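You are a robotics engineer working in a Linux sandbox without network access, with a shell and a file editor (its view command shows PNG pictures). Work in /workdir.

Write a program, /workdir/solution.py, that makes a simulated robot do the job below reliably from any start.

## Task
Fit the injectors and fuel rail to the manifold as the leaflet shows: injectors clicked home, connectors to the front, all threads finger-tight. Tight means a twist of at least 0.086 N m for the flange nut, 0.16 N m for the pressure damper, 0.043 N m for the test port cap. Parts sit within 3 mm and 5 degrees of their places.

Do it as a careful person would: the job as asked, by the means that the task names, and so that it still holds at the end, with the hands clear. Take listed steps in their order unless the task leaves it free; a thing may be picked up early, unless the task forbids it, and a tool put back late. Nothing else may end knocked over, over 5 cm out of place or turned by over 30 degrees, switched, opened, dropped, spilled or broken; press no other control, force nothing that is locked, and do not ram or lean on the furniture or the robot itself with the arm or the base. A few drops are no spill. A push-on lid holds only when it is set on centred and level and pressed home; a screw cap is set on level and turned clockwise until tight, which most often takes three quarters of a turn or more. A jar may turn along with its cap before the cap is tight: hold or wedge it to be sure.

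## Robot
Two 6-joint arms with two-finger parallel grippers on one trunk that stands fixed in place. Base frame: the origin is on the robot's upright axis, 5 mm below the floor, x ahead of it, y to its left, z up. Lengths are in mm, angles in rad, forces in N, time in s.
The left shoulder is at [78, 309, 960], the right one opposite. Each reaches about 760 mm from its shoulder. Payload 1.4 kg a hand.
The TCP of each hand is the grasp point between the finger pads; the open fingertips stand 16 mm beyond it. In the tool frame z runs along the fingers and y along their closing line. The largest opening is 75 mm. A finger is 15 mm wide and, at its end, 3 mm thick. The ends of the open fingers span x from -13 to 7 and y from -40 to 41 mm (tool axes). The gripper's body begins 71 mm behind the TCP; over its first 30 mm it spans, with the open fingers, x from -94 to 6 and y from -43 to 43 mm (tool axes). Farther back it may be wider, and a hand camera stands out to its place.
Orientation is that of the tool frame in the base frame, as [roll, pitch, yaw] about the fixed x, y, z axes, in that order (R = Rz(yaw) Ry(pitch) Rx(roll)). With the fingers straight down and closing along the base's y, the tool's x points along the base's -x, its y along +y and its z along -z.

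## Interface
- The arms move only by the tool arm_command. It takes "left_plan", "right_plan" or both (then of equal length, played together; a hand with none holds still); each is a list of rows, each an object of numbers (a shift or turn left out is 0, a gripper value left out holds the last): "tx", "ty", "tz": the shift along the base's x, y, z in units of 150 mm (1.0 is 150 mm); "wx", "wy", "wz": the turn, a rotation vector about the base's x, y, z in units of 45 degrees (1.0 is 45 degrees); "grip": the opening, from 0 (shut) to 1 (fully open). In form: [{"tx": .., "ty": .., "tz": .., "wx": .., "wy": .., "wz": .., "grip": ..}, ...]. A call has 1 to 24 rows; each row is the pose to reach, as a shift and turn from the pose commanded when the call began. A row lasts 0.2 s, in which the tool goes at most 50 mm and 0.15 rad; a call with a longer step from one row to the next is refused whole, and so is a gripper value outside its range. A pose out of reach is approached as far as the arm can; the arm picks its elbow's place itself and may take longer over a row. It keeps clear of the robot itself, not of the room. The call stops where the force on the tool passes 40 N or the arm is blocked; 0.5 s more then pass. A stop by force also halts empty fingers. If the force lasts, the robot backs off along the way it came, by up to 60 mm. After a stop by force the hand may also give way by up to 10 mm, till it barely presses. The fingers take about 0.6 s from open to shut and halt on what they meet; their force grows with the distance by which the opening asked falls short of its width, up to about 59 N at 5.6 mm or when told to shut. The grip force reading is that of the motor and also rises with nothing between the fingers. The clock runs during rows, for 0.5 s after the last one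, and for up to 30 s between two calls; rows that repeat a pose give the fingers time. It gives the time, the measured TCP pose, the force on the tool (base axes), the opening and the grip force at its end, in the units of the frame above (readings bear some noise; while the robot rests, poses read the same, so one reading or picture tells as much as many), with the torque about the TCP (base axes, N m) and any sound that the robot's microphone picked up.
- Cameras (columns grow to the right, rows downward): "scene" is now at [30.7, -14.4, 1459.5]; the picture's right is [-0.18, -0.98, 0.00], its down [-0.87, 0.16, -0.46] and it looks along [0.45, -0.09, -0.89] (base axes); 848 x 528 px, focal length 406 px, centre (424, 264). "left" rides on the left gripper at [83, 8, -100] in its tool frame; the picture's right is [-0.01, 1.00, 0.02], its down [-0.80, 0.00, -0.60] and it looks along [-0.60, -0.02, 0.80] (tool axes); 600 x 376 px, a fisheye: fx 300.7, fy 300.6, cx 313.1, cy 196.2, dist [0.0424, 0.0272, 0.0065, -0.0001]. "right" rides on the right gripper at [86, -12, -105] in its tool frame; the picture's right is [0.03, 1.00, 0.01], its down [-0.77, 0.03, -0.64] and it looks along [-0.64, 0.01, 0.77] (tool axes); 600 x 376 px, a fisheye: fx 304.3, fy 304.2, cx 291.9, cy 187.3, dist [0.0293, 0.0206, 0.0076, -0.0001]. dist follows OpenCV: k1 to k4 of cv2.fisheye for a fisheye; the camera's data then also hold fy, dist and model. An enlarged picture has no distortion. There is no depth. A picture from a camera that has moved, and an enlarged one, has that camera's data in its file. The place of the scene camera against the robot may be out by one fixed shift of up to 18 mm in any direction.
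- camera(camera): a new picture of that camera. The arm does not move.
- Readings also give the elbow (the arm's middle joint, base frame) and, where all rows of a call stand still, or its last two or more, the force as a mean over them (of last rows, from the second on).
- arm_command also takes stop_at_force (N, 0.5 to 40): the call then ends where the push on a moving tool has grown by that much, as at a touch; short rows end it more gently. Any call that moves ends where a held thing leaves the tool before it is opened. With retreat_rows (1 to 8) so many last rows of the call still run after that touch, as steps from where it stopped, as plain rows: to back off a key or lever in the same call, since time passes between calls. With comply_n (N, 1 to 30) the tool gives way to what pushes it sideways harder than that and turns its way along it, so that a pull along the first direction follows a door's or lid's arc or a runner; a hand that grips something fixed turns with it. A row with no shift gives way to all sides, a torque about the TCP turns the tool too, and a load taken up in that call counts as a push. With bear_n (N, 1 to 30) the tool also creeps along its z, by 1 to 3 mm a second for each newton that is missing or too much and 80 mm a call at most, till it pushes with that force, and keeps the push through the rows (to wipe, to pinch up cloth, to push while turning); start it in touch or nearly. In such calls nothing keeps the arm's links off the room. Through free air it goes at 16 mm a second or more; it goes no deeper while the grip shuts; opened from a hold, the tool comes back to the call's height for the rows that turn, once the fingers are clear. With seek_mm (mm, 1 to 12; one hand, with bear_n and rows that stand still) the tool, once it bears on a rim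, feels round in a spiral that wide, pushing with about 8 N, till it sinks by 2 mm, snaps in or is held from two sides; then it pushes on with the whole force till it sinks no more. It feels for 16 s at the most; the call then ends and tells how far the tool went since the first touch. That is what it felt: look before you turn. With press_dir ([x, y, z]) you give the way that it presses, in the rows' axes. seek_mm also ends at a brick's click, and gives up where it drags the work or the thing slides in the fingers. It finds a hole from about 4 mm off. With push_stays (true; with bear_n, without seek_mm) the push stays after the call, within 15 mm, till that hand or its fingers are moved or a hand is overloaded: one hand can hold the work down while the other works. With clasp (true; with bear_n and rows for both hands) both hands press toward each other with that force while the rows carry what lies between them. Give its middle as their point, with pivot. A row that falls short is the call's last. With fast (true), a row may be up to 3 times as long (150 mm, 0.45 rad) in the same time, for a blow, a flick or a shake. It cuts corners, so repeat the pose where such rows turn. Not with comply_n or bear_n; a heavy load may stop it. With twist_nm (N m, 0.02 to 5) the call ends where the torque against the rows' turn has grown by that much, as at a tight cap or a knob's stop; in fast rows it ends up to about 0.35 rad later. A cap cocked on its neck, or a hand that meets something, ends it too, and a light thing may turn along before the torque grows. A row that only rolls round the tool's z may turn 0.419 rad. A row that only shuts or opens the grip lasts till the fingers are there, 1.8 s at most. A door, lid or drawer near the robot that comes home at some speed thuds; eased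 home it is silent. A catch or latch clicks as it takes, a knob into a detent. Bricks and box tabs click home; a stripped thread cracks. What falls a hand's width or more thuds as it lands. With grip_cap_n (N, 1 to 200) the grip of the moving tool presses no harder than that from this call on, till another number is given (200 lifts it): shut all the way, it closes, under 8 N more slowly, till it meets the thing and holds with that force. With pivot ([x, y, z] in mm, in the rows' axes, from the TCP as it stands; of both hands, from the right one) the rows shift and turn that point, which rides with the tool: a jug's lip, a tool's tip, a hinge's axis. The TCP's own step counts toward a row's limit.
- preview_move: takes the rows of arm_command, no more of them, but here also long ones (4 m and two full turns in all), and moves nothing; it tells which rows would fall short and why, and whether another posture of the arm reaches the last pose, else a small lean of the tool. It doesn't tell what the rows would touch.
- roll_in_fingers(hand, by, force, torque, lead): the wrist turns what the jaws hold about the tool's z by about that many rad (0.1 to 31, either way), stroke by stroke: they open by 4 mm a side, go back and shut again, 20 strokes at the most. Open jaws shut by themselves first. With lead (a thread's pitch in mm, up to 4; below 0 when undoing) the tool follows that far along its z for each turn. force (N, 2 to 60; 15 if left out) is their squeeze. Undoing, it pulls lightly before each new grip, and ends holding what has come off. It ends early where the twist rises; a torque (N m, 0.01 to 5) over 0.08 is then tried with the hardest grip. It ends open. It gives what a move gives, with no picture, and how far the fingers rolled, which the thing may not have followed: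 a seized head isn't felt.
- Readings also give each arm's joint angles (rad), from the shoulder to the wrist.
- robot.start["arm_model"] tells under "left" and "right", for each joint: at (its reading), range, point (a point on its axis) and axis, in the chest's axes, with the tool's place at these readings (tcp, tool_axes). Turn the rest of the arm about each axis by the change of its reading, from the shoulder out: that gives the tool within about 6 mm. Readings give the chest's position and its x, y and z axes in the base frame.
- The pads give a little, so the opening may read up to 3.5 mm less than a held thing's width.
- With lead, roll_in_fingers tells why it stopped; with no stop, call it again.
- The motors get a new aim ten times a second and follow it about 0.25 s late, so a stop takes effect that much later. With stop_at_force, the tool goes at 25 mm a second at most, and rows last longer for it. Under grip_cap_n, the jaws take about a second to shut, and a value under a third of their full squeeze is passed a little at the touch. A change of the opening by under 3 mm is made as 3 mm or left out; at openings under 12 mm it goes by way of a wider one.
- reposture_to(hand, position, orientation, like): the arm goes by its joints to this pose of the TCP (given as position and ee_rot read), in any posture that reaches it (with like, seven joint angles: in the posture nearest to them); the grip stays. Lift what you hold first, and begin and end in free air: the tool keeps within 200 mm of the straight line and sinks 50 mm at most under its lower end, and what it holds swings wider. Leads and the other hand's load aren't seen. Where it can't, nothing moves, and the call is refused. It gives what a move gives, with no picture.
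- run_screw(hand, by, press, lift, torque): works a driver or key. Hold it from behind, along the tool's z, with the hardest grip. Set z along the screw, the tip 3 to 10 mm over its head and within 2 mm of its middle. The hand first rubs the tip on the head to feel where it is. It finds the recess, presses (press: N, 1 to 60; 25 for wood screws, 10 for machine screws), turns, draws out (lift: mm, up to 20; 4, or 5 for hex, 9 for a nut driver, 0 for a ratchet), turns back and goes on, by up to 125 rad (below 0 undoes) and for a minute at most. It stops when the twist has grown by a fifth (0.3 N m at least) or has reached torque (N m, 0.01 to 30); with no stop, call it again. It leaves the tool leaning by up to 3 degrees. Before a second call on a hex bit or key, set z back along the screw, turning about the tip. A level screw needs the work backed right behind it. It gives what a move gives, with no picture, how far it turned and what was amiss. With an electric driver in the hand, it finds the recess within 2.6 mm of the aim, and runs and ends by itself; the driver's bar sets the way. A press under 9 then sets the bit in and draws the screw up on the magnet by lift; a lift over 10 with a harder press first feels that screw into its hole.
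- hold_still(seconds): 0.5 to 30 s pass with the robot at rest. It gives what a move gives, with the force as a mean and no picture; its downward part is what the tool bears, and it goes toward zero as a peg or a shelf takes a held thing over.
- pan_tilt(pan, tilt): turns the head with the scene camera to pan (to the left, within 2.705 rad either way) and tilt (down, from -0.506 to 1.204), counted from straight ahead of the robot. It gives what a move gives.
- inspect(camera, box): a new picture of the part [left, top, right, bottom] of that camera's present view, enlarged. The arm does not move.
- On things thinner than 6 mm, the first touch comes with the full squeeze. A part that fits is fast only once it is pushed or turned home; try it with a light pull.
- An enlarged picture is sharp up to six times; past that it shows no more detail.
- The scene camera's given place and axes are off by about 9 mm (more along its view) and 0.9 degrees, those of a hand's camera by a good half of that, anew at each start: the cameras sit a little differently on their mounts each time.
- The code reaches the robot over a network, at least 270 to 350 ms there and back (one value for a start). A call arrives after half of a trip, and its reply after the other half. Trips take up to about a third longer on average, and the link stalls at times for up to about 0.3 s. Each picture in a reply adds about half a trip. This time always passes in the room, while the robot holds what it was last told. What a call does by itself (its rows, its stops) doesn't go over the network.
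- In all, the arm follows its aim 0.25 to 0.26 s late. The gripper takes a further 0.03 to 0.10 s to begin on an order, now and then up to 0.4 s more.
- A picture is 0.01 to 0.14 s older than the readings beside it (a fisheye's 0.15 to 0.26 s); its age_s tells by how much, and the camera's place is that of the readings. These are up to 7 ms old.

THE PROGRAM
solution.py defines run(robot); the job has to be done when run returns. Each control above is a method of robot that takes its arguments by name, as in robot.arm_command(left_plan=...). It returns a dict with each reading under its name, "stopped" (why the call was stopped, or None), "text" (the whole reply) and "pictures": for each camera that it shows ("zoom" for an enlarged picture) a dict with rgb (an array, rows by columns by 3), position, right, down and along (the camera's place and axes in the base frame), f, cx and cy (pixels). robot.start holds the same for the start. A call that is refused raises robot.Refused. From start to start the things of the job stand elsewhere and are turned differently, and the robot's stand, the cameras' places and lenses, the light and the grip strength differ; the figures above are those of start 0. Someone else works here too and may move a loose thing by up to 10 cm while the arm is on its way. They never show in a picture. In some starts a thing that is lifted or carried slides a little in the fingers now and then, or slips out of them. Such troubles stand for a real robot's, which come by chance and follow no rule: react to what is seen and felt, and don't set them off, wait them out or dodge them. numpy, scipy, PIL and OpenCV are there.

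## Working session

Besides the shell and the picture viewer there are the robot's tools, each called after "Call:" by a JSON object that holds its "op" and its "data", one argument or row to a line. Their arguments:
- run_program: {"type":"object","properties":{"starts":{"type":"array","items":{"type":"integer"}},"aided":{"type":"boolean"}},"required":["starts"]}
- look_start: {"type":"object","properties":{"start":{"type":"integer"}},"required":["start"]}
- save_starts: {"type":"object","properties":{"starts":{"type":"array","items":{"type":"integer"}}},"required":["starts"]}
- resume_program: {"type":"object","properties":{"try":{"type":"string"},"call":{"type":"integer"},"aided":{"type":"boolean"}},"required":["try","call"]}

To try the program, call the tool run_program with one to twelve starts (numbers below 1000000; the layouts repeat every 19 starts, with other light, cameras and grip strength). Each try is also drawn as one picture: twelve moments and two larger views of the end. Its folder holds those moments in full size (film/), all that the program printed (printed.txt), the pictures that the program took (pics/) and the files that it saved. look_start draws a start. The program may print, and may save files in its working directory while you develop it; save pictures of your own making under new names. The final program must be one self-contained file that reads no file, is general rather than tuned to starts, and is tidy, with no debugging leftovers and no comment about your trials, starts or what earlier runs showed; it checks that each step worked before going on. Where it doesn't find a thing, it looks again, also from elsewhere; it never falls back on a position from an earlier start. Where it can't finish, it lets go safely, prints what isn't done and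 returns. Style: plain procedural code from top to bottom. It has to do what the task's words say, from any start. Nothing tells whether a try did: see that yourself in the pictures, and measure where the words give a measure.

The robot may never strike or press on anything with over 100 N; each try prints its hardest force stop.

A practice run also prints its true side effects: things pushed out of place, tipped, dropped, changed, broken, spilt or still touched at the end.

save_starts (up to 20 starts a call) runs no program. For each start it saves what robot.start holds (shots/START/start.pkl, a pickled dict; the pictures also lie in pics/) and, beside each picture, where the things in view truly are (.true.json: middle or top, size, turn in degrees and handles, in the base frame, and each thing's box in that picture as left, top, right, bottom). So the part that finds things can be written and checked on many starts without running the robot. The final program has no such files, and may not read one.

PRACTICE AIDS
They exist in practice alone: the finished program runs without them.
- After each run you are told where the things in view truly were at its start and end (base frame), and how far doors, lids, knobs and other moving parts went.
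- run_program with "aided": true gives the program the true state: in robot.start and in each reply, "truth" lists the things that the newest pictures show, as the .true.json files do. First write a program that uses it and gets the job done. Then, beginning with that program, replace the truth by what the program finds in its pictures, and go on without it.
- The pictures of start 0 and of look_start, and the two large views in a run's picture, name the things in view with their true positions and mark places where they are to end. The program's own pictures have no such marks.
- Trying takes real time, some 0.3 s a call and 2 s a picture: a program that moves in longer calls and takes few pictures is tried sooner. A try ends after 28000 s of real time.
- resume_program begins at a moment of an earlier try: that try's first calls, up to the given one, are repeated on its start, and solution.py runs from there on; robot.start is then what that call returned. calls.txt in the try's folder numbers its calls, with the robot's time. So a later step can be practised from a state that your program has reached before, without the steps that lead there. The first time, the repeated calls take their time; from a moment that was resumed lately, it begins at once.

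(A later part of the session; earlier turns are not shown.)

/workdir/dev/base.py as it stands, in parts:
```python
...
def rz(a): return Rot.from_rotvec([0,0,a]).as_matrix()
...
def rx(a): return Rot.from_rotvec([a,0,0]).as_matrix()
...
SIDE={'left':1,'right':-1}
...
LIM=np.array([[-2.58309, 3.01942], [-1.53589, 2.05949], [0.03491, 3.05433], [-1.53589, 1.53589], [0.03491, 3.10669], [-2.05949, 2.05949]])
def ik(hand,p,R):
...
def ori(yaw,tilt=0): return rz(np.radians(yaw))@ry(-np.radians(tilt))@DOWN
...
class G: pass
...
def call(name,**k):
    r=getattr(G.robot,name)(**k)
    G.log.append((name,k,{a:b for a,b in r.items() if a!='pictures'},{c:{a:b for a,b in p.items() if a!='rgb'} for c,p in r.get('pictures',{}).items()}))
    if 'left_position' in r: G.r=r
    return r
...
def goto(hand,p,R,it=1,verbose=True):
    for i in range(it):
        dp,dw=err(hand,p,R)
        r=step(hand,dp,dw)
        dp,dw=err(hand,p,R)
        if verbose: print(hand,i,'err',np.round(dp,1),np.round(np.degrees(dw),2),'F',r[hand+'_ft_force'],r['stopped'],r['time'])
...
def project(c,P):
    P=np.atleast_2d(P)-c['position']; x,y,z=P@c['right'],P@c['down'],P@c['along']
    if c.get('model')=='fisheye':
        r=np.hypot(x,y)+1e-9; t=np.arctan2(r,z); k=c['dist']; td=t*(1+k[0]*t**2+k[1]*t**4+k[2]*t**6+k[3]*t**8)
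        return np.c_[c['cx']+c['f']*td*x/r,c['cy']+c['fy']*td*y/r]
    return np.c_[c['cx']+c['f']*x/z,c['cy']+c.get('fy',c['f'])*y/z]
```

Call:
{"op": "run_program", "data": {
  "starts": [0]
}}

```text
start 0: the program ran to its end; ended at 17 s after 21 calls; force stops 0; side effects: none; picture: runs/004_start0/film.png
truly, at the start (base frame, mm): injector seal middle [549.0, -347.0, 751.0], turned -7.0 degrees; injector seal middle [390.0, -427.0, 751.0], turned 133.0 degrees; injector seal middle [348.0, 160.0, 751.0], turned -17.0 degrees; injector seal middle [418.0, 372.0, 751.0], turned -152.0 degrees; fuel rail middle [432.0, -40.0, 774.0], turned -86.0 degrees; rail spacer middle [597.0, -385.0, 758.0], turned 137.0 degrees; orange injector middle [449.0, 209.0, 787.0], turned -156.0 degrees; orange injector middle [497.0, 212.0, 787.0], turned -168.0 degrees; orange injector middle [540.0, 214.0, 787.0], turned -150.0 degrees; orange injector middle [588.0, 218.0, 787.0], turned -164.0 degrees; flange nut middle [486.0, 303.0, 751.0], turned -73.0 degrees; flange nut middle [560.0, -289.0, 751.0], turned 144.0 degrees; pressure damper middle [678.0, -424.0, 764.0], turned -84.0 degrees; test port cap middle [569.0, 342.0, 753.0], turned 171.0 degrees
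truly, at the end (base frame, mm): injector seal middle [549.0, -347.0, 751.0], turned -7.0 degrees; injector seal middle [390.0, -427.0, 751.0], turned 133.0 degrees; injector seal middle [348.0, 160.0, 751.0], turned -17.0 degrees; injector seal middle [418.0, 372.0, 751.0], turned -152.0 degrees; fuel rail middle [432.0, -40.0, 774.0], turned -86.0 degrees; rail spacer middle [597.0, -385.0, 758.0], turned 137.0 degrees; orange injector middle [449.0, 209.0, 787.0], turned -156.0 degrees; orange injector middle [497.0, 212.0, 787.0], turned -168.0 degrees; orange injector middle [540.0, 214.0, 787.0], turned -150.0 degrees; orange injector middle [588.0, 218.0, 787.0], turned -164.0 degrees; flange nut middle [486.0, 303.0, 751.0], turned -73.0 degrees; flange nut middle [560.0, -289.0, 751.0], turned 144.0 degrees; pressure damper middle [678.0, -424.0, 764.0], turned -84.0 degrees; test port cap middle [569.0, 342.0, 753.0], turned 171.0 degrees; leaflet middle [846.0, -77.0, 878.0], turned -94.0 degrees
713,  0.1632, -0.4628]), 'along': array([ 0.4549, -0.0852, -0.8865]), 'f': 2855.4, 'cx': 149.4, 'cy': 528.0, 'age_s': 0.103} (528, 848, 3)
6.06 times; it has an f, cx and cy of its own {'position': array([  30.7,  -14.4, 1459.5]), 'right': array([-0.1841, -0.9829,  0.    ]), 'down': array([-0.8713,  0.1632, -0.4628]), 'along': array([ 0.4549, -0.0852, -0.8865]), 'f': 2456.7, 'cx': 872.2, 'cy': 636.5, 'age_s': 0.095} (528, 848, 3)
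6.06 times; it has an f, cx and cy of its own {'position': array([  30.7,  -14.4, 1459.5]), 'right': array([-0.1841, -0.9829,  0.    ]), 'down': array([-0.8713,  0.1632, -0.4628]), 'along': array([ 0.4549, -0.0852, -0.8865]), 'f': 2456.7, 'cx': 369.5, 'cy': 733.4, 'age_s': 0.09} (528, 848, 3)
right 0 err [0.8 1.4 0. ] [-0.18  0.24 -0.2 ] F [-4.1, -1.9, -2.0] None 8.7
right 1 err [-0.4 -1.3  0.8] [ 0.03 -0.17  0.08] F [-2.6, -1.7, -1.3] None 9.8
right 2 err [-0.6 -0.4  0.1] [ 0.03 -0.17  0.2 ] F [1.2, 1.4, 0.4] None 10.8
right 3 err [ 0.2  0.1 -0.3] [ 0.03 -0.17  0.2 ] F [1.9, 0.4, 0.9] None 11.8
time: 11.8
left_position: [282.3, 430.8, 1023.9]
left_ee_rot: [3.133, 0.002, -3.138]
left_ft_force: [-0.7, 0.5, 0.5]
left_ft_torque: [-0.03, -0.01, -0.01]
left_gripper_width: 74.9
left_grip_force: 0.1
left_joint angles: [-0.454, 0.101, 0.0, 1.543, 1.492, 1.578, -0.449]
left_elbow: [101.9, 319.9, 1222.9]
right_position: [419.8, -130.1, 930.3]
right_ee_rot: [3.141, -0.003, -2.796]
right_ft_force: [1.9, 0.4, 0.9]
right_ft_torque: [0.01, 0.0, -0.01]
right_gripper_width: 74.9
right_grip_force: 0.1
right_joint angles: [0.431, 0.703, 0.0, 1.073, 1.37, 1.571, 0.086]
right_elbow: [233.0, -219.9, 1160.9]
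right joints allow a turn about the tool's z of: [1.92, -2.094]
chest position: [-0.1, 0.0, 959.9]
chest axes: [[1.0, 0.0, 0.0], [0.0, 1.0, 0.0], [0.0, 0.0, 1.0]]
head pan, tilt: [-0.185, 1.089] dict_keys([]) 2.968656539916992
dict_keys(['stopped', 'text', 'taken', 'pictures'])
1.79 times; it has an f, cx and cy of its own {'position': array([ 342.4, -169.7, 1035.5]), 'right': array([-0.371 ,  0.9286, -0.0091]), 'down': array([0.7153, 0.2919, 0.6349]), 'along': array([ 0.5923,  0.229 , -0.7726]), 'f': 545.9, 'cx': 281.1, 'cy': 298.4, 'age_s': 0.234} (600, 600, 3)
2.18 times; it has an f, cx and cy of its own {'position': array([ 342.4, -169.7, 1035.5]), 'right': array([-0.371 ,  0.9286, -0.0091]), 'down': array([0.7153, 0.2919, 0.6349]), 'along': array([ 0.5923,  0.229 , -0.7726]), 'f': 664.2, 'cx': 278.9, 'cy': 332.4, 'age_s': 0.222} (600, 600, 3)
```

```bash
cd /workdir; cat > dev/mont.py <<'EOF'
import sys,cv2,numpy as np
def mont(files,out,cols,w,h=None,gain=1.0,label=True):
    ims=[cv2.imread(f) if isinstance(f,str) else f for f in files]
    h=h or int(max(i.shape[0]*w/i.shape[1] for i in ims))
    W=np.zeros((h*((len(ims)+cols-1)//cols),w*cols,3),np.uint8)
    for k,i in enumerate(ims):
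        s=min(w/i.shape[1],h/i.shape[0]); i=cv2.resize(i,None,fx=s,fy=s,interpolation=cv2.INTER_AREA)[:h,:w]
        i=np.clip(i.astype(float)*gain,0,255).astype(np.uint8)
        if label and isinstance(files[k],str): cv2.putText(i,files[k].split('/')[-1][:-4],(3,12),0,.42,(0,255,255),1)
        W[k//cols*h:k//cols*h+i.shape[0],k%cols*w:k%cols*w+i.shape[1]]=i
    cv2.imwrite(out,W)
if __name__=='__main__':
    mont(sys.argv[4:],'/workdir/pics/v.png',int(sys.argv[1]),int(sys.argv[2]),gain=float(sys.argv[3]))
EOF
ls runs/004_start0 runs/004_start0/pics | grep png | tr '\n' ' '; ls runs/004_start0; python3 dev/mont.py 3 520 1.5 runs/004_start0/pics/00[1-9]_zoom.png; grep times runs/004_start0/printed.txt | cut -c1-20 | tr '\n' ' '
python3 -c "
import json, numpy as np
for a,b in ((0,19),(2,21),(2,40),(8,27),(9,28),(9,47),(13,32),(14,33),(14,1002),(15,34)):
  for s in (a,b):
    d=json.load(open(f'shots/{s}/pics/000_scene.true.json'))
    print(s,[(t['name'][:3],t['centre'],t['yaw'],t['tilt']) for t in d['things'] if t['name'] in ('fuel rail',) or t['tilt']], [(t['centre'],t['yaw']) for t in d['things'] if t['name']=='pressure damper'])
"
```

```text
film.png 000_left.png 000_right.png 000_scene.png 001_zoom.png 002_zoom.png 003_zoom.png 004_zoom.png 005_zoom.png 006_zoom.png 007_zoom.png 008_zoom.png 009_zoom.png 010_zoom.png 011_zoom.png 018_right.png 019_zoom.png 020_zoom.png 022_right.png 023_zoom.png calls.txt
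film
film.png
log.pkl
pics
printed.txt
solution.py
12.11 times; it has  12.11 times; it has  16.00 times; it has  16.00 times; it has  16.00 times; it has  16.00 times; it has  16.00 times; it has  7.04 times; it has a 7.04 times; it has a 6.06 times; it has a 6.06 times; it has a 1.79 times; it has a 2.18 times; it has a 0 [('fue', [432.0, -40.0, 774.0], -86.0, 0)] [([678.0, -424.0, 764.0], -84.0)]
19 [('fue', [432.0, -40.0, 774.0], -86.0, 0)] [([678.0, -424.0, 764.0], -84.0)]
2 [('fue', [398.0, -132.0, 760.0], -97.0, 0), ('ora', [406.0, 130.0, 741.0], -132.0, 90)] [([367.0, -366.0, 751.0], -75.0)]
21 [('fue', [398.0, -132.0, 760.0], -97.0, 0), ('ora', [406.0, 130.0, 741.0], -132.0, 90)] [([367.0, -366.0, 751.0], -75.0)]
2 [('fue', [398.0, -132.0, 760.0], -97.0, 0), ('ora', [406.0, 130.0, 741.0], -132.0, 90)] [([367.0, -366.0, 751.0], -75.0)]
40 [('fue', [398.0, -132.0, 760.0], -97.0, 0), ('ora', [406.0, 130.0, 741.0], -132.0, 90)] [([367.0, -366.0, 751.0], -75.0)]
8 [('fue', [405.0, -87.0, 769.0], -87.0, 0), ('ora', [389.0, 143.0, 751.0], 7.0, 90)] [([694.0, -275.0, 760.0], -163.0)]
27 [('fue', [405.0, -87.0, 769.0], -87.0, 0), ('ora', [389.0, 143.0, 751.0], 7.0, 90)] [([694.0, -275.0, 760.0], -163.0)]
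9 [('fue', [345.0, -88.0, 764.0], -97.0, 0), ('ora', [389.0, 156.0, 777.0], 83.0, 7)] [([330.0, -313.0, 754.0], -28.0)]
28 [('fue', [345.0, -88.0, 764.0], -97.0, 0), ('ora', [389.0, 156.0, 777.0], 83.0, 7)] [([330.0, -313.0, 754.0], -28.0)]
9 [('fue', [345.0, -88.0, 764.0], -97.0, 0), ('ora', [389.0, 156.0, 777.0], 83.0, 7)] [([330.0, -313.0, 754.0], -28.0)]
47 [('fue', [345.0, -88.0, 764.0], -97.0, 0), ('ora', [389.0, 156.0, 777.0], 83.0, 7)] [([330.0, -313.0, 754.0], -28.0)]
13 [('fue', [342.0, 86.0, 777.0], -87.0, 0), ('ora', [368.0, 344.0, 790.0], 28.0, 4)] [([410.0, -172.0, 767.0], -159.0)]
32 [('fue', [342.0, 86.0, 777.0], -87.0, 0), ('ora', [368.0, 344.0, 790.0], 28.0, 4)] [([410.0, -172.0, 767.0], -159.0)]
14 [('fue', [386.0, -108.0, 762.0], -89.0, 0), ('ora', [386.0, 113.0, 745.0], -67.0, 97)] [([549.0, -325.0, 752.0], 167.0)]
33 [('fue', [386.0, -108.0, 762.0], -89.0, 0), ('ora', [386.0, 113.0, 745.0], -67.0, 97)] [([549.0, -325.0, 752.0], 167.0)]
14 [('fue', [386.0, -108.0, 762.0], -89.0, 0), ('ora', [386.0, 113.0, 745.0], -67.0, 97)] [([549.0, -325.0, 752.0], 167.0)]
1002 [('fue', [386.0, -108.0, 762.0], -89.0, 0), ('ora', [386.0, 113.0, 745.0], -67.0, 97)] [([549.0, -325.0, 752.0], 167.0)]
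15 [('fue', [295.0, 5.0, 767.0], -92.0, 0), ('ora', [473.0, 310.0, 757.0], 1.0, 90)] [([309.0, -436.0, 757.0], 144.0)]
34 [('fue', [295.0, 6.0, 767.0], -92.0, 0), ('ora', [473.0, 310.0, 757.0], 1.0, 90)] [([309.0, -436.0, 757.0], 144.0)]
```

View /workdir/pics/v.png

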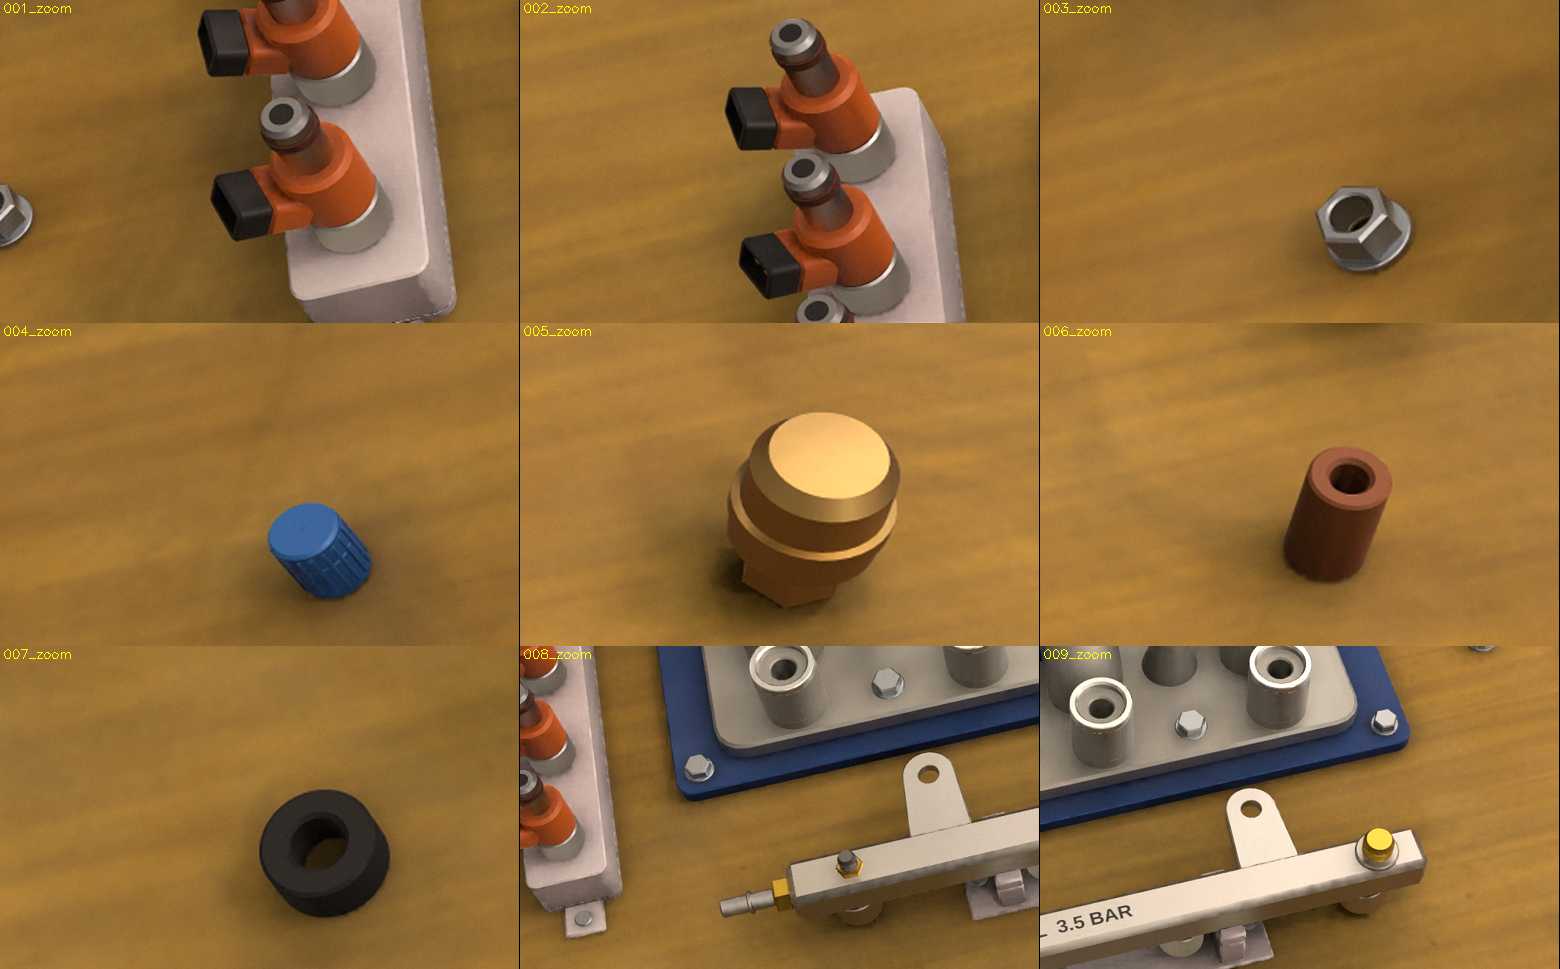

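```bash
cd /workdir; python3 dev/mont.py 3 600 1.2 runs/004_start0/pics/{018_right,019_zoom,020_zoom,022_right,023_zoom}.png runs/004_start0/film/11*.png; cat runs/004_start0/calls.txt | tail -12;  cat runs/004_start0/pics/023_zoom.json
```

```text
10 4.9 s inspect
11 5.5 s inspect
12 8.7 s arm_command
13 9.8 s arm_command
14 10.8 s arm_command
15 11.8 s arm_command
16 12.2 s camera
17 12.7 s inspect
18 13.2 s inspect
19 15.4 s arm_command
20 15.7 s camera
21 16.2 s inspect
{"position": [341.5, -170.4, 1035.3], "right": [-0.3761, 0.9266, -0.0117], "down": [0.7105, 0.2965, 0.6381], "along": [0.5947, 0.2317, -0.7698], "f": 1181.1, "cx": 286.9, "cy": 329.4, "age_s": 0.239}
```

View /workdir/pics/v.png

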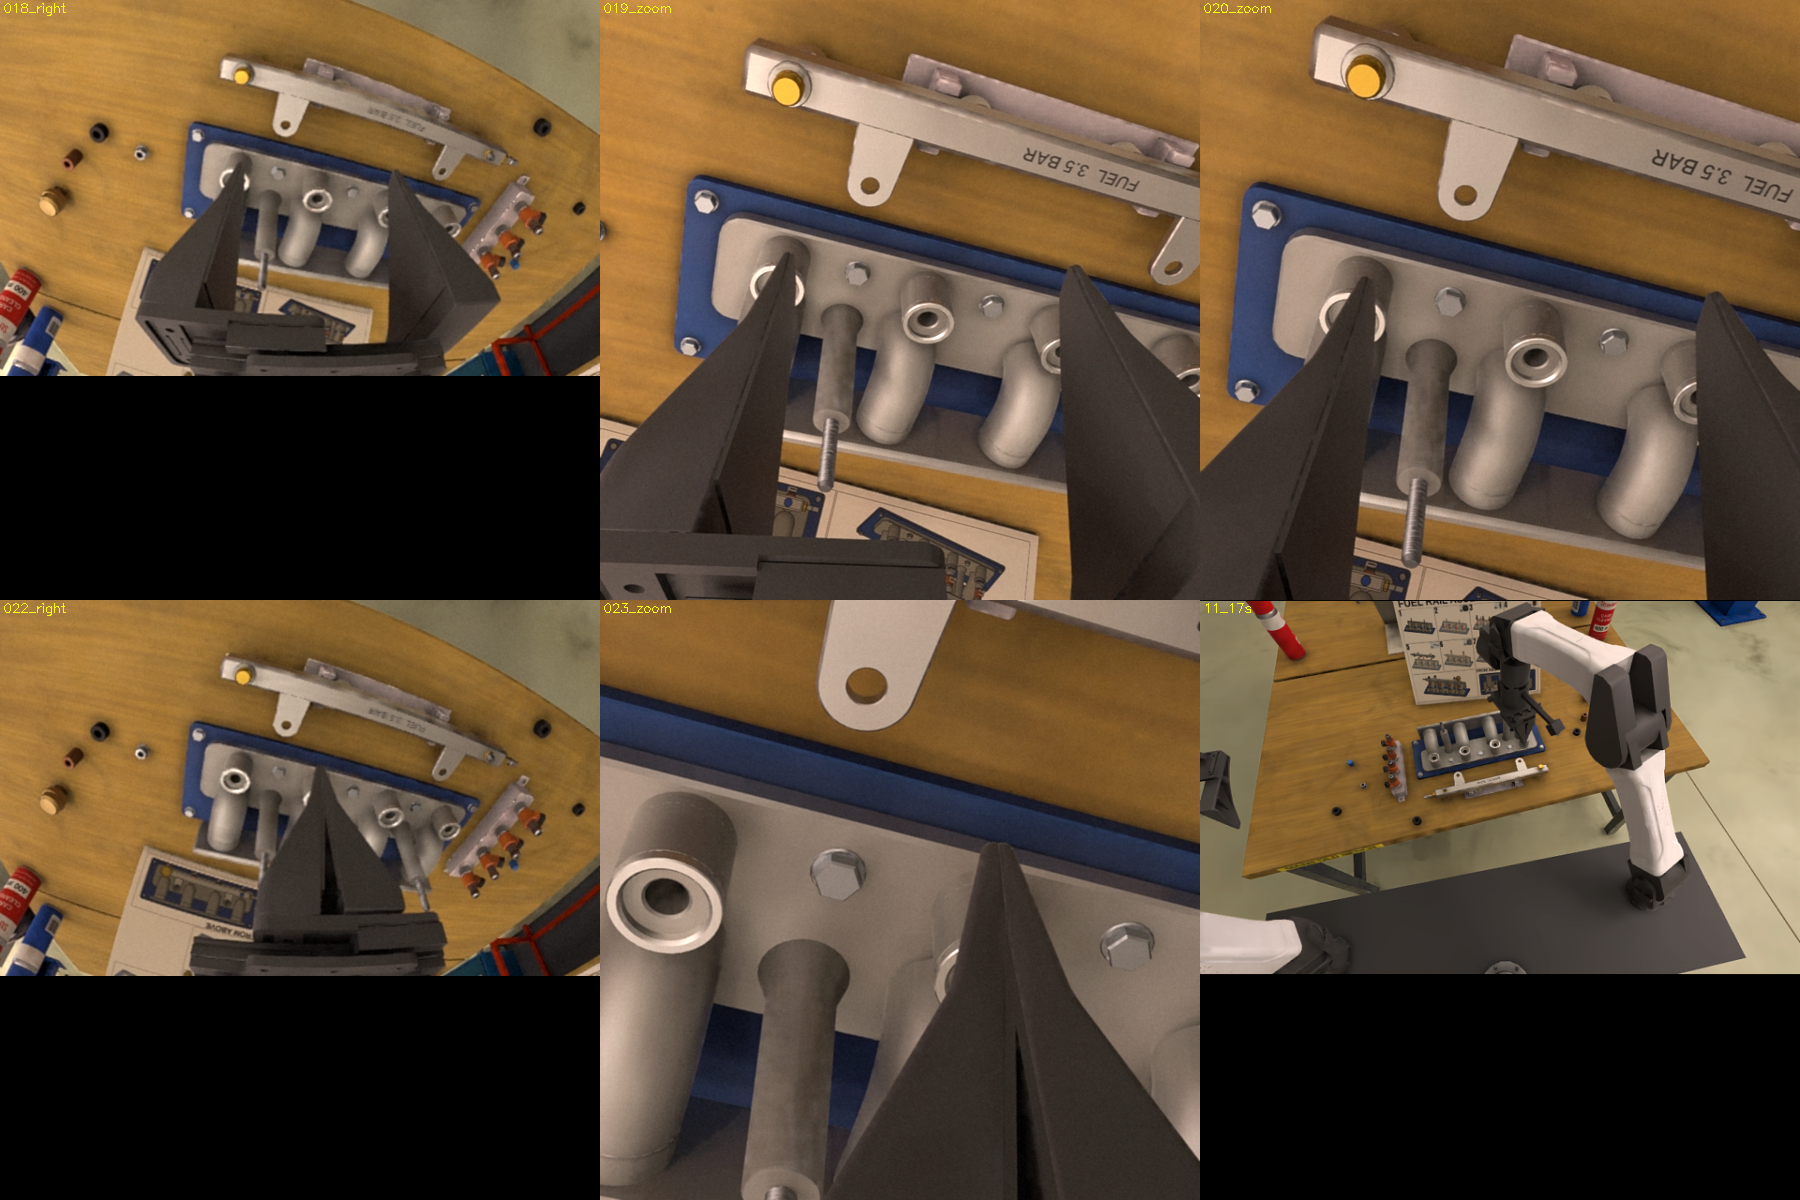

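```bash
cd /workdir; cat >> dev/base.py <<'EOF'
G.pics=[]
def snap(cam,box=None):
    r=call('camera',camera=cam) if box is None else call('inspect',camera=cam,box=[int(b) for b in box])
    c=dict(r['pictures'][cam if box is None else 'zoom']); c['cam']=cam; c['r']={a:b for a,b in G.r.items() if a not in('pictures','arm_model')}
    d=dict(c); d['rgb']=cv2.imencode('.png',c['rgb'])[1]; G.pics.append(d)
    return c
def dump():
    pickle.dump(G.log,open('log.pkl','wb')); pickle.dump(G.pics,open('pics.pkl','wb'))
def load(d):
    P=pickle.load(open(d+'/pics.pkl','rb'))
    for c in P: c['rgb']=cv2.imdecode(c['rgb'],1)
    return P
EOF
cat > dev/e2.py <<'EOF'
def run(robot):
    G.robot=robot; G.r=robot.start; t0=time.time()
    rail=[t for t in robot.start['truth'] if t['name']=='fuel rail'][0]
    A=rz(np.radians(rail['yaw']+90)); O=np.array(rail['centre'],float); O[2]=rail['foot_top_z'][0]-5
    rng=np.random.default_rng(1)
    home={'left':([250,480,1020],ori(0)),'right':([250,-480,1020],ori(0))}
    for h in home: goto(h,*home[h])
    c=snap('scene')
    u,v=project(c,O+A@[100,30,40])[0]
    snap('scene',[u-140,v-87,u+140,v+87])
    for P in ([130,90,50],[130,-90,50],[10,90,30],[10,-90,30],[100,247,40]):
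        u,v=project(c,O+A@P)[0]; snap('scene',[u-70,v-44,u+70,v+44])
    for h in ('right','left'):
        s=SIDE[h]; n=0
        while n<18:
            P=np.array([rng.uniform(-60,120),s*rng.uniform(-90,260),rng.uniform(160,240)])
            R=A@ori(-s*rng.uniform(-30,110),rng.uniform(-15,30))@rx(rng.uniform(-.15,.15)); p=O+A@P
            q=ik(h,p,R)
            if q is None or q[2]<0.6 or np.any(q<LIM[:,0]+.1) or np.any(q>LIM[:,1]-.1): continue
            cam=p+R@[83,0,-100]; d=R.T@(O+A@[110,0,30]-cam); d/=np.linalg.norm(d)
            if d@[-.45,0,.89]<np.cos(.33) or cam[2]<O[2]+190: continue
            n+=1
            goto(h,p,R,it=1)
            snap(h); snap(h,[100,0,500,330])
        goto(h,*home[h])
    print('real',time.time()-t0)
    dump()
EOF
cat dev/base.py dev/e2.py > solution.py
```

```text
(no output)
```

Call:
{"op": "run_program", "data": {
  "starts": [0,3],
  "aided": true
}}

```text
start 0: the program ran to its end; ended at 128 s after 119 calls; force stops 0; side effects: none; picture: runs/005_start0/film.png
truly, at the start (base frame, mm): injector seal middle [549.0, -347.0, 751.0], turned -7.0 degrees; injector seal middle [390.0, -427.0, 751.0], turned 133.0 degrees; injector seal middle [348.0, 160.0, 751.0], turned -17.0 degrees; injector seal middle [418.0, 372.0, 751.0], turned -152.0 degrees; fuel rail middle [432.0, -40.0, 774.0], turned -86.0 degrees; rail spacer middle [597.0, -385.0, 758.0], turned 137.0 degrees; orange injector middle [449.0, 209.0, 787.0], turned -156.0 degrees; orange injector middle [497.0, 212.0, 787.0], turned -168.0 degrees; orange injector middle [540.0, 214.0, 787.0], turned -150.0 degrees; orange injector middle [588.0, 218.0, 787.0], turned -164.0 degrees; flange nut middle [486.0, 303.0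, 751.0], turned -73.0 degrees; flange nut middle [560.0, -289.0, 751.0], turned 144.0 degrees; pressure damper middle [678.0, -424.0, 764.0], turned -84.0 degrees; test port cap middle [569.0, 342.0, 753.0], turned 171.0 degrees
truly, at the end (base frame, mm): injector seal middle [549.0, -347.0, 751.0], turned -7.0 degrees; injector seal middle [390.0, -427.0, 751.0], turned 133.0 degrees; injector seal middle [348.0, 160.0, 751.0], turned -17.0 degrees; injector seal middle [418.0, 372.0, 751.0], turned -152.0 degrees; fuel rail middle [432.0, -40.0, 774.0], turned -86.0 degrees; rail spacer middle [597.0, -385.0, 758.0], turned 137.0 degrees; orange injector middle [449.0, 209.0, 787.0], turned -156.0 degrees; orange injector middle [497.0, 212.0, 787.0], turned -168.0 degrees; orange injector middle [540.0, 214.0, 787.0], turned -150.0 degrees; orange injector middle [588.0, 218.0, 787.0], turned -164.0 degrees; flange nut middle [486.0, 303.0, 751.0], turned -73.0 degrees; flange nut middle [560.0, -289.0, 751.0], turned 144.0 degrees; pressure damper middle [678.0, -424.0, 764.0], turned -84.0 degrees; test port cap middle [569.0, 342.0, 753.0], turned 171.0 degrees
-1.9] [-0.14  0.23  0.45] F [-4.4, -3.4, -1.4] None 28.5
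right 0 err [-0.1  0.1  0.5] [ 0.07 -0.43  0.14] F [4.2, 2.6, 0.5] None 31.0
right 0 err [ 1.4  0.3 -2.2] [-0.08  0.74  0.08] F [-3.9, 0.2, -0.6] None 34.2
right 0 err [-0.1  0.7  2.3] [-0.56  0.18 -0.37] F [-5.6, -2.9, -3.2] None 39.2
right 0 err [-2.   0.5 -1.5] [0.2  0.32 0.23] F [3.8, 0.1, 1.1] None 42.7
right 0 err [ 1.1 -1.7  1.6] [ 0.11 -0.36  0.04] F [1.5, 0.7, 0.5] None 45.2
right 0 err [ 1.4 -0.1 -1.3] [ 0.05  0.2  -0.55] F [-3.7, -2.9, -1.6] None 48.7
right 0 err [ 0.3 -0.2  0.1] [ 0.22 -0.12  0.51] F [3.1, 1.6, 1.4] None 51.2
right 0 err [ 0.1 -0.  -0.5] [-0.06  0.3   0.16] F [-5.0, -0.7, -1.4] None 53.9
right 0 err [-0.2  2.1  2.5] [ 0.12 -0.51 -0.48] F [-2.0, 0.1, -0.2] None 56.3
right 0 err [-1.8 -1.  -1.5] [-0.21  0.41  0.05] F [-3.2, -1.1, -1.6] None 58.8
right 0 err [0.5 0.1 2. ] [ 0.1  -0.02 -0.05] F [3.5, 1.8, 0.4] None 61.1
right 0 err [ 0.7 -1.5 -2.2] [-0.21 -0.   -0.02] F [-3.2, 1.0, -2.6] None 65.3
left 0 err [-1.6  1.   0.9] [ 0.31 -0.36  0.24] F [-3.4, 1.5, -1.3] None 68.6
left 0 err [-0.  -1.7 -0.2] [0.06 0.18 0.6 ] F [-3.3, 3.3, -1.6] None 71.8
left 0 err [-0.8  1.6 -1.4] [ 0.23 -0.12 -0.18] F [-0.3, 0.2, 0.3] None 75.4
left 0 err [-1.   0.2  1.7] [-0.19  0.24 -0.29] F [-3.3, 0.6, -1.7] None 78.7
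left 0 err [ 1.7 -0.   1.1] [ 0.04 -0.32  0.5 ] F [-1.8, 1.1, -2.0] None 81.4
left 0 err [-1.  -1.  -0.9] [ 0.09  0.23 -0.58] F [-1.2, -0.2, -1.0] None 85.2
left 0 err [ 0.5 -0.3  0.7] [-0.04  0.19 -0.08] F [2.8, -1.5, -0.2] None 88.2
left 0 err [ 0.8 -1.4 -0.3] [ 0.09 -0.14  0.65] F [-4.4, 0.8, -0.6] None 90.9
left 0 err [-0.4  0.   0.1] [-0.21 -0.06 -0.4 ] F [-3.5, 0.4, -2.0] None 93.8
left 0 err [ 0.5  1.7 -0.7] [0.69 0.1  0.36] F [-3.3, 2.3, -1.1] None 96.6
left 0 err [-0.5 -0.4  1.2] [ 0.02 -0.57  0.35] F [3.3, -2.0, -0.1] None 100.9
left 0 err [-0.7 -0.4 -1. ] [ 0.07  0.32 -0.64] F [-3.5, 1.6, -1.3] None 104.8
left 0 err [ 0.2  1.  -0.6] [ 0.28 -0.08  0.41] F [-4.4, 2.8, -1.3] None 108.6
left 0 err [ 0.1 -0.6  2.8] [ 0.06  0.11 -0.46] F [3.2, -2.7, 0.4] None 111.3
left 0 err [ 1.5 -0.7 -3.1] [-0.19 -0.21  0.58] F [-1.3, 1.6, 0.7] None 113.9
left 0 err [-0.1  0.6  0.5] [ 0.27 -0.11 -0.18] F [3.3, -1.4, 0.2] None 116.8
left 0 err [-1.1  0.2  0.1] [ 0.15  0.45 -0.41] F [-1.6, 1.1, -0.5] None 119.7
left 0 err [-0.4  0.4  0.1] [ 0.17 -0.18  0.53] F [-5.1, 3.5, -1.3] None 123.3
left 0 err [ 0.4 -0.9  0.2] [ 0.02  0.11 -0.21] F [-2.4, -1.7, -2.1] None 127.8
real 112.43234038352966

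start 3: the program ran to its end; ended at 129 s after 119 calls; force stops 0; side effects: none; picture: runs/005_start3/film.png
truly, at the start (base frame, mm): injector seal middle [484.0, -213.0, 740.0], turned 88.0 degrees; injector seal middle [602.0, 254.0, 740.0], turned -10.0 degrees; injector seal middle [421.0, 415.0, 740.0], turned -143.0 degrees; injector seal middle [454.0, -291.0, 740.0], turned -98.0 degrees; fuel rail middle [378.0, 51.0, 762.0], turned -86.0 degrees; rail spacer middle [638.0, -45.0, 746.0], turned -128.0 degrees; rail spacer middle [452.0, -189.0, 746.0], turned 179.0 degrees; orange injector middle [394.0, 300.0, 776.0], turned -156.0 degrees; orange injector middle [441.0, 304.0, 776.0], turned -168.0 degrees; orange injector middle [485.0, 306.0, 776.0], turned -150.0 degrees; orange injector middle [532.0, 310.0, 776.0], turned -164.0 degrees; flange nut middle [598.0, 325.0, 739.0], turned -94.0 degrees; flange nut middle [564.0, 417.0, 739.0], turned 171.0 degrees; pressure damper middle [350.0, -276.0, 753.0], turned 172.0 degrees; test port cap middle [332.0, -125.0, 742.0], turned 165.0 degrees
truly, at the end (base frame, mm): injector seal middle [484.0, -213.0, 740.0], turned 88.0 degrees; injector seal middle [602.0, 254.0, 740.0], turned -10.0 degrees; injector seal middle [421.0, 415.0, 740.0], turned -143.0 degrees; injector seal middle [454.0, -291.0, 740.0], turned -98.0 degrees; fuel rail middle [378.0, 51.0, 762.0], turned -86.0 degrees; rail spacer middle [638.0, -45.0, 746.0], turned -128.0 degrees; rail spacer middle [452.0, -189.0, 746.0], turned 179.0 degrees; orange injector middle [394.0, 300.0, 776.0], turned -156.0 degrees; orange injector middle [441.0, 304.0, 776.0], turned -168.0 degrees;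 orange injector middle [485.0, 306.0, 776.0], turned -150.0 degrees; orange injector middle [532.0, 310.0, 776.0], turned -164.0 degrees; flange nut middle [598.0, 325.0, 739.0], turned -94.0 degrees; flange nut middle [564.0, 417.0, 739.0], turned 171.0 degrees; pressure damper middle [350.0, -276.0, 753.0], turned 172.0 degrees; test port cap middle [332.0, -125.0, 742.0], turned 165.0 degrees
ight 0 err [-0.1  0.5  1.5] [-0.27 -0.55 -0.28] F [-4.1, -2.2, -0.6] None 28.0
right 0 err [-0.1 -1.5 -0.7] [ 0.1  -0.29  0.05] F [-2.6, -4.4, -0.7] None 31.6
right 0 err [-1.   0.8 -0.5] [-0.43  0.22  0.33] F [2.7, 3.5, 0.2] None 35.6
right 0 err [ 0.7 -0.6 -0.6] [ 0.22  0.11 -0.19] F [2.9, 0.1, 0.9] None 39.0
right 0 err [1.4 0.2 0.5] [-0.06  0.1  -0.38] F [-5.1, -4.6, -2.0] None 43.9
right 0 err [-0.2  0.5  1.8] [ 0.05 -0.16  0.59] F [-2.5, -0.4, -1.8] None 47.3
right 0 err [-0.   0.  -0.9] [-0.    0.09 -0.09] F [4.1, 1.9, 1.0] None 50.0
right 0 err [-1.9 -1.  -0.9] [-0.11  0.15 -0.31] F [-3.8, -3.7, -2.3] None 53.5
right 0 err [0.6 0.2 1. ] [ 0.31 -0.06  0.53] F [3.8, 4.6, 0.4] None 55.9
right 0 err [ 0.3  0.2 -1.4] [-0.04  0.1  -0.12] F [-1.2, -0.5, 1.1] None 58.6
right 0 err [ 1.3  2.1 -0.1] [-0.4  -0.13  0.11] F [-4.6, 0.1, -1.9] None 61.2
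right 0 err [-1.1 -0.6  3.8] [ 0.37 -0.26 -0.41] F [3.5, 0.8, 0.4] None 63.9
right 0 err [ 0.   0.3 -3.1] [0.09 0.11 0.09] F [-1.6, 1.9, -2.2] None 67.7
left 0 err [ 0.6  0.5 -0.9] [ 0.34 -0.23  0.25] F [-4.0, 2.7, -1.9] None 70.8
left 0 err [-1.  -0.9  0.7] [-0.08 -0.09  0.12] F [4.7, -2.6, 0.5] None 73.5
left 0 err [1.6 0.4 1.8] [-0.33 -0.41 -0.48] F [3.2, -0.4, -0.8] None 76.4
left 0 err [-1.8 -0.1 -2.9] [0.17 0.13 0.07] F [1.2, -0.7, -0.8] None 78.8
left 0 err [0.5 1.2 1.2] [ 0.29 -0.2   0.13] F [-2.9, -0.4, -1.0] None 81.8
left 0 err [ 0.7 -0.5 -0.9] [ 0.1  -0.02  0.58] F [-3.0, 1.2, -0.9] None 84.9
left 0 err [-0.8 -0.9 -0.4] [ 0.28  0.11 -0.11] F [-3.3, 2.5, -0.7] None 87.7
left 0 err [0.1 0.5 0.2] [-0.33 -0.67 -0.05] F [1.2, -2.5, 0.6] None 90.5
left 0 err [-0.4 -1.5  0.5] [ 0.35  0.28 -0.6 ] F [-2.3, 0.2, -0.8] None 93.6
left 0 err [1.2 0.9 2. ] [ 0.13 -0.19  0.32] F [1.9, -0.3, 1.3] None 96.2
left 0 err [ 0.1 -0.4 -1.7] [-0.1   0.54 -0.48] F [-2.9, 0.5, 0.5] None 99.9
left 0 err [-0.3  1.3  0.5] [-0.22 -0.27  0.43] F [3.5, 0.5, 1.0] None 102.7
left 0 err [-0.4  0.6 -1.1] [0.22 0.06 0.42] F [-3.7, 2.3, -2.2] None 107.4
left 0 err [-0.1  0.2  0. ] [ 0.11  0.22 -0.64] F [-2.6, 0.2, -1.4] None 111.4
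left 0 err [-1.2 -0.6  0.7] [-0.3   0.1  -0.12] F [2.4, -0.3, -0.7] None 114.3
left 0 err [0.5 0.9 0.1] [ 0.62 -0.05  0.27] F [-3.9, 2.3, -1.6] None 117.5
left 0 err [-0.  -0.6  0.4] [-0.62 -0.09 -0.09] F [2.6, -0.6, 0.6] None 120.2
left 0 err [ 0.7 -0.6 -0.3] [-0.26  0.38 -0.11] F [-4.1, 3.3, -2.0] None 124.8
left 0 err [-0.2 -0.4  2.3] [ 0.21  0.11 -0.09] F [-2.1, -1.3, -2.0] None 128.9
real 112.88681626319885
```

```bash
ls /workdir/runs
```

```text
001_start0
004_start0
005_start0
005_start3
```

```bash
cd /workdir; python3 -c "
exec(open('dev/base.py').read())
import sys; sys.path.insert(0,'dev')
from mont import mont
P=load('runs/005_start0')
mont([P[i]['rgb'][:,:,::-1] for i in (2,3,4,5)],'pics/v.png',2,848,gain=1.5)
mont([P[i]['rgb'][:,:,::-1] for i in range(8,len(P),2)],'pics/w.png',9,210,gain=1.2)
"
```

```text
(no output)
```

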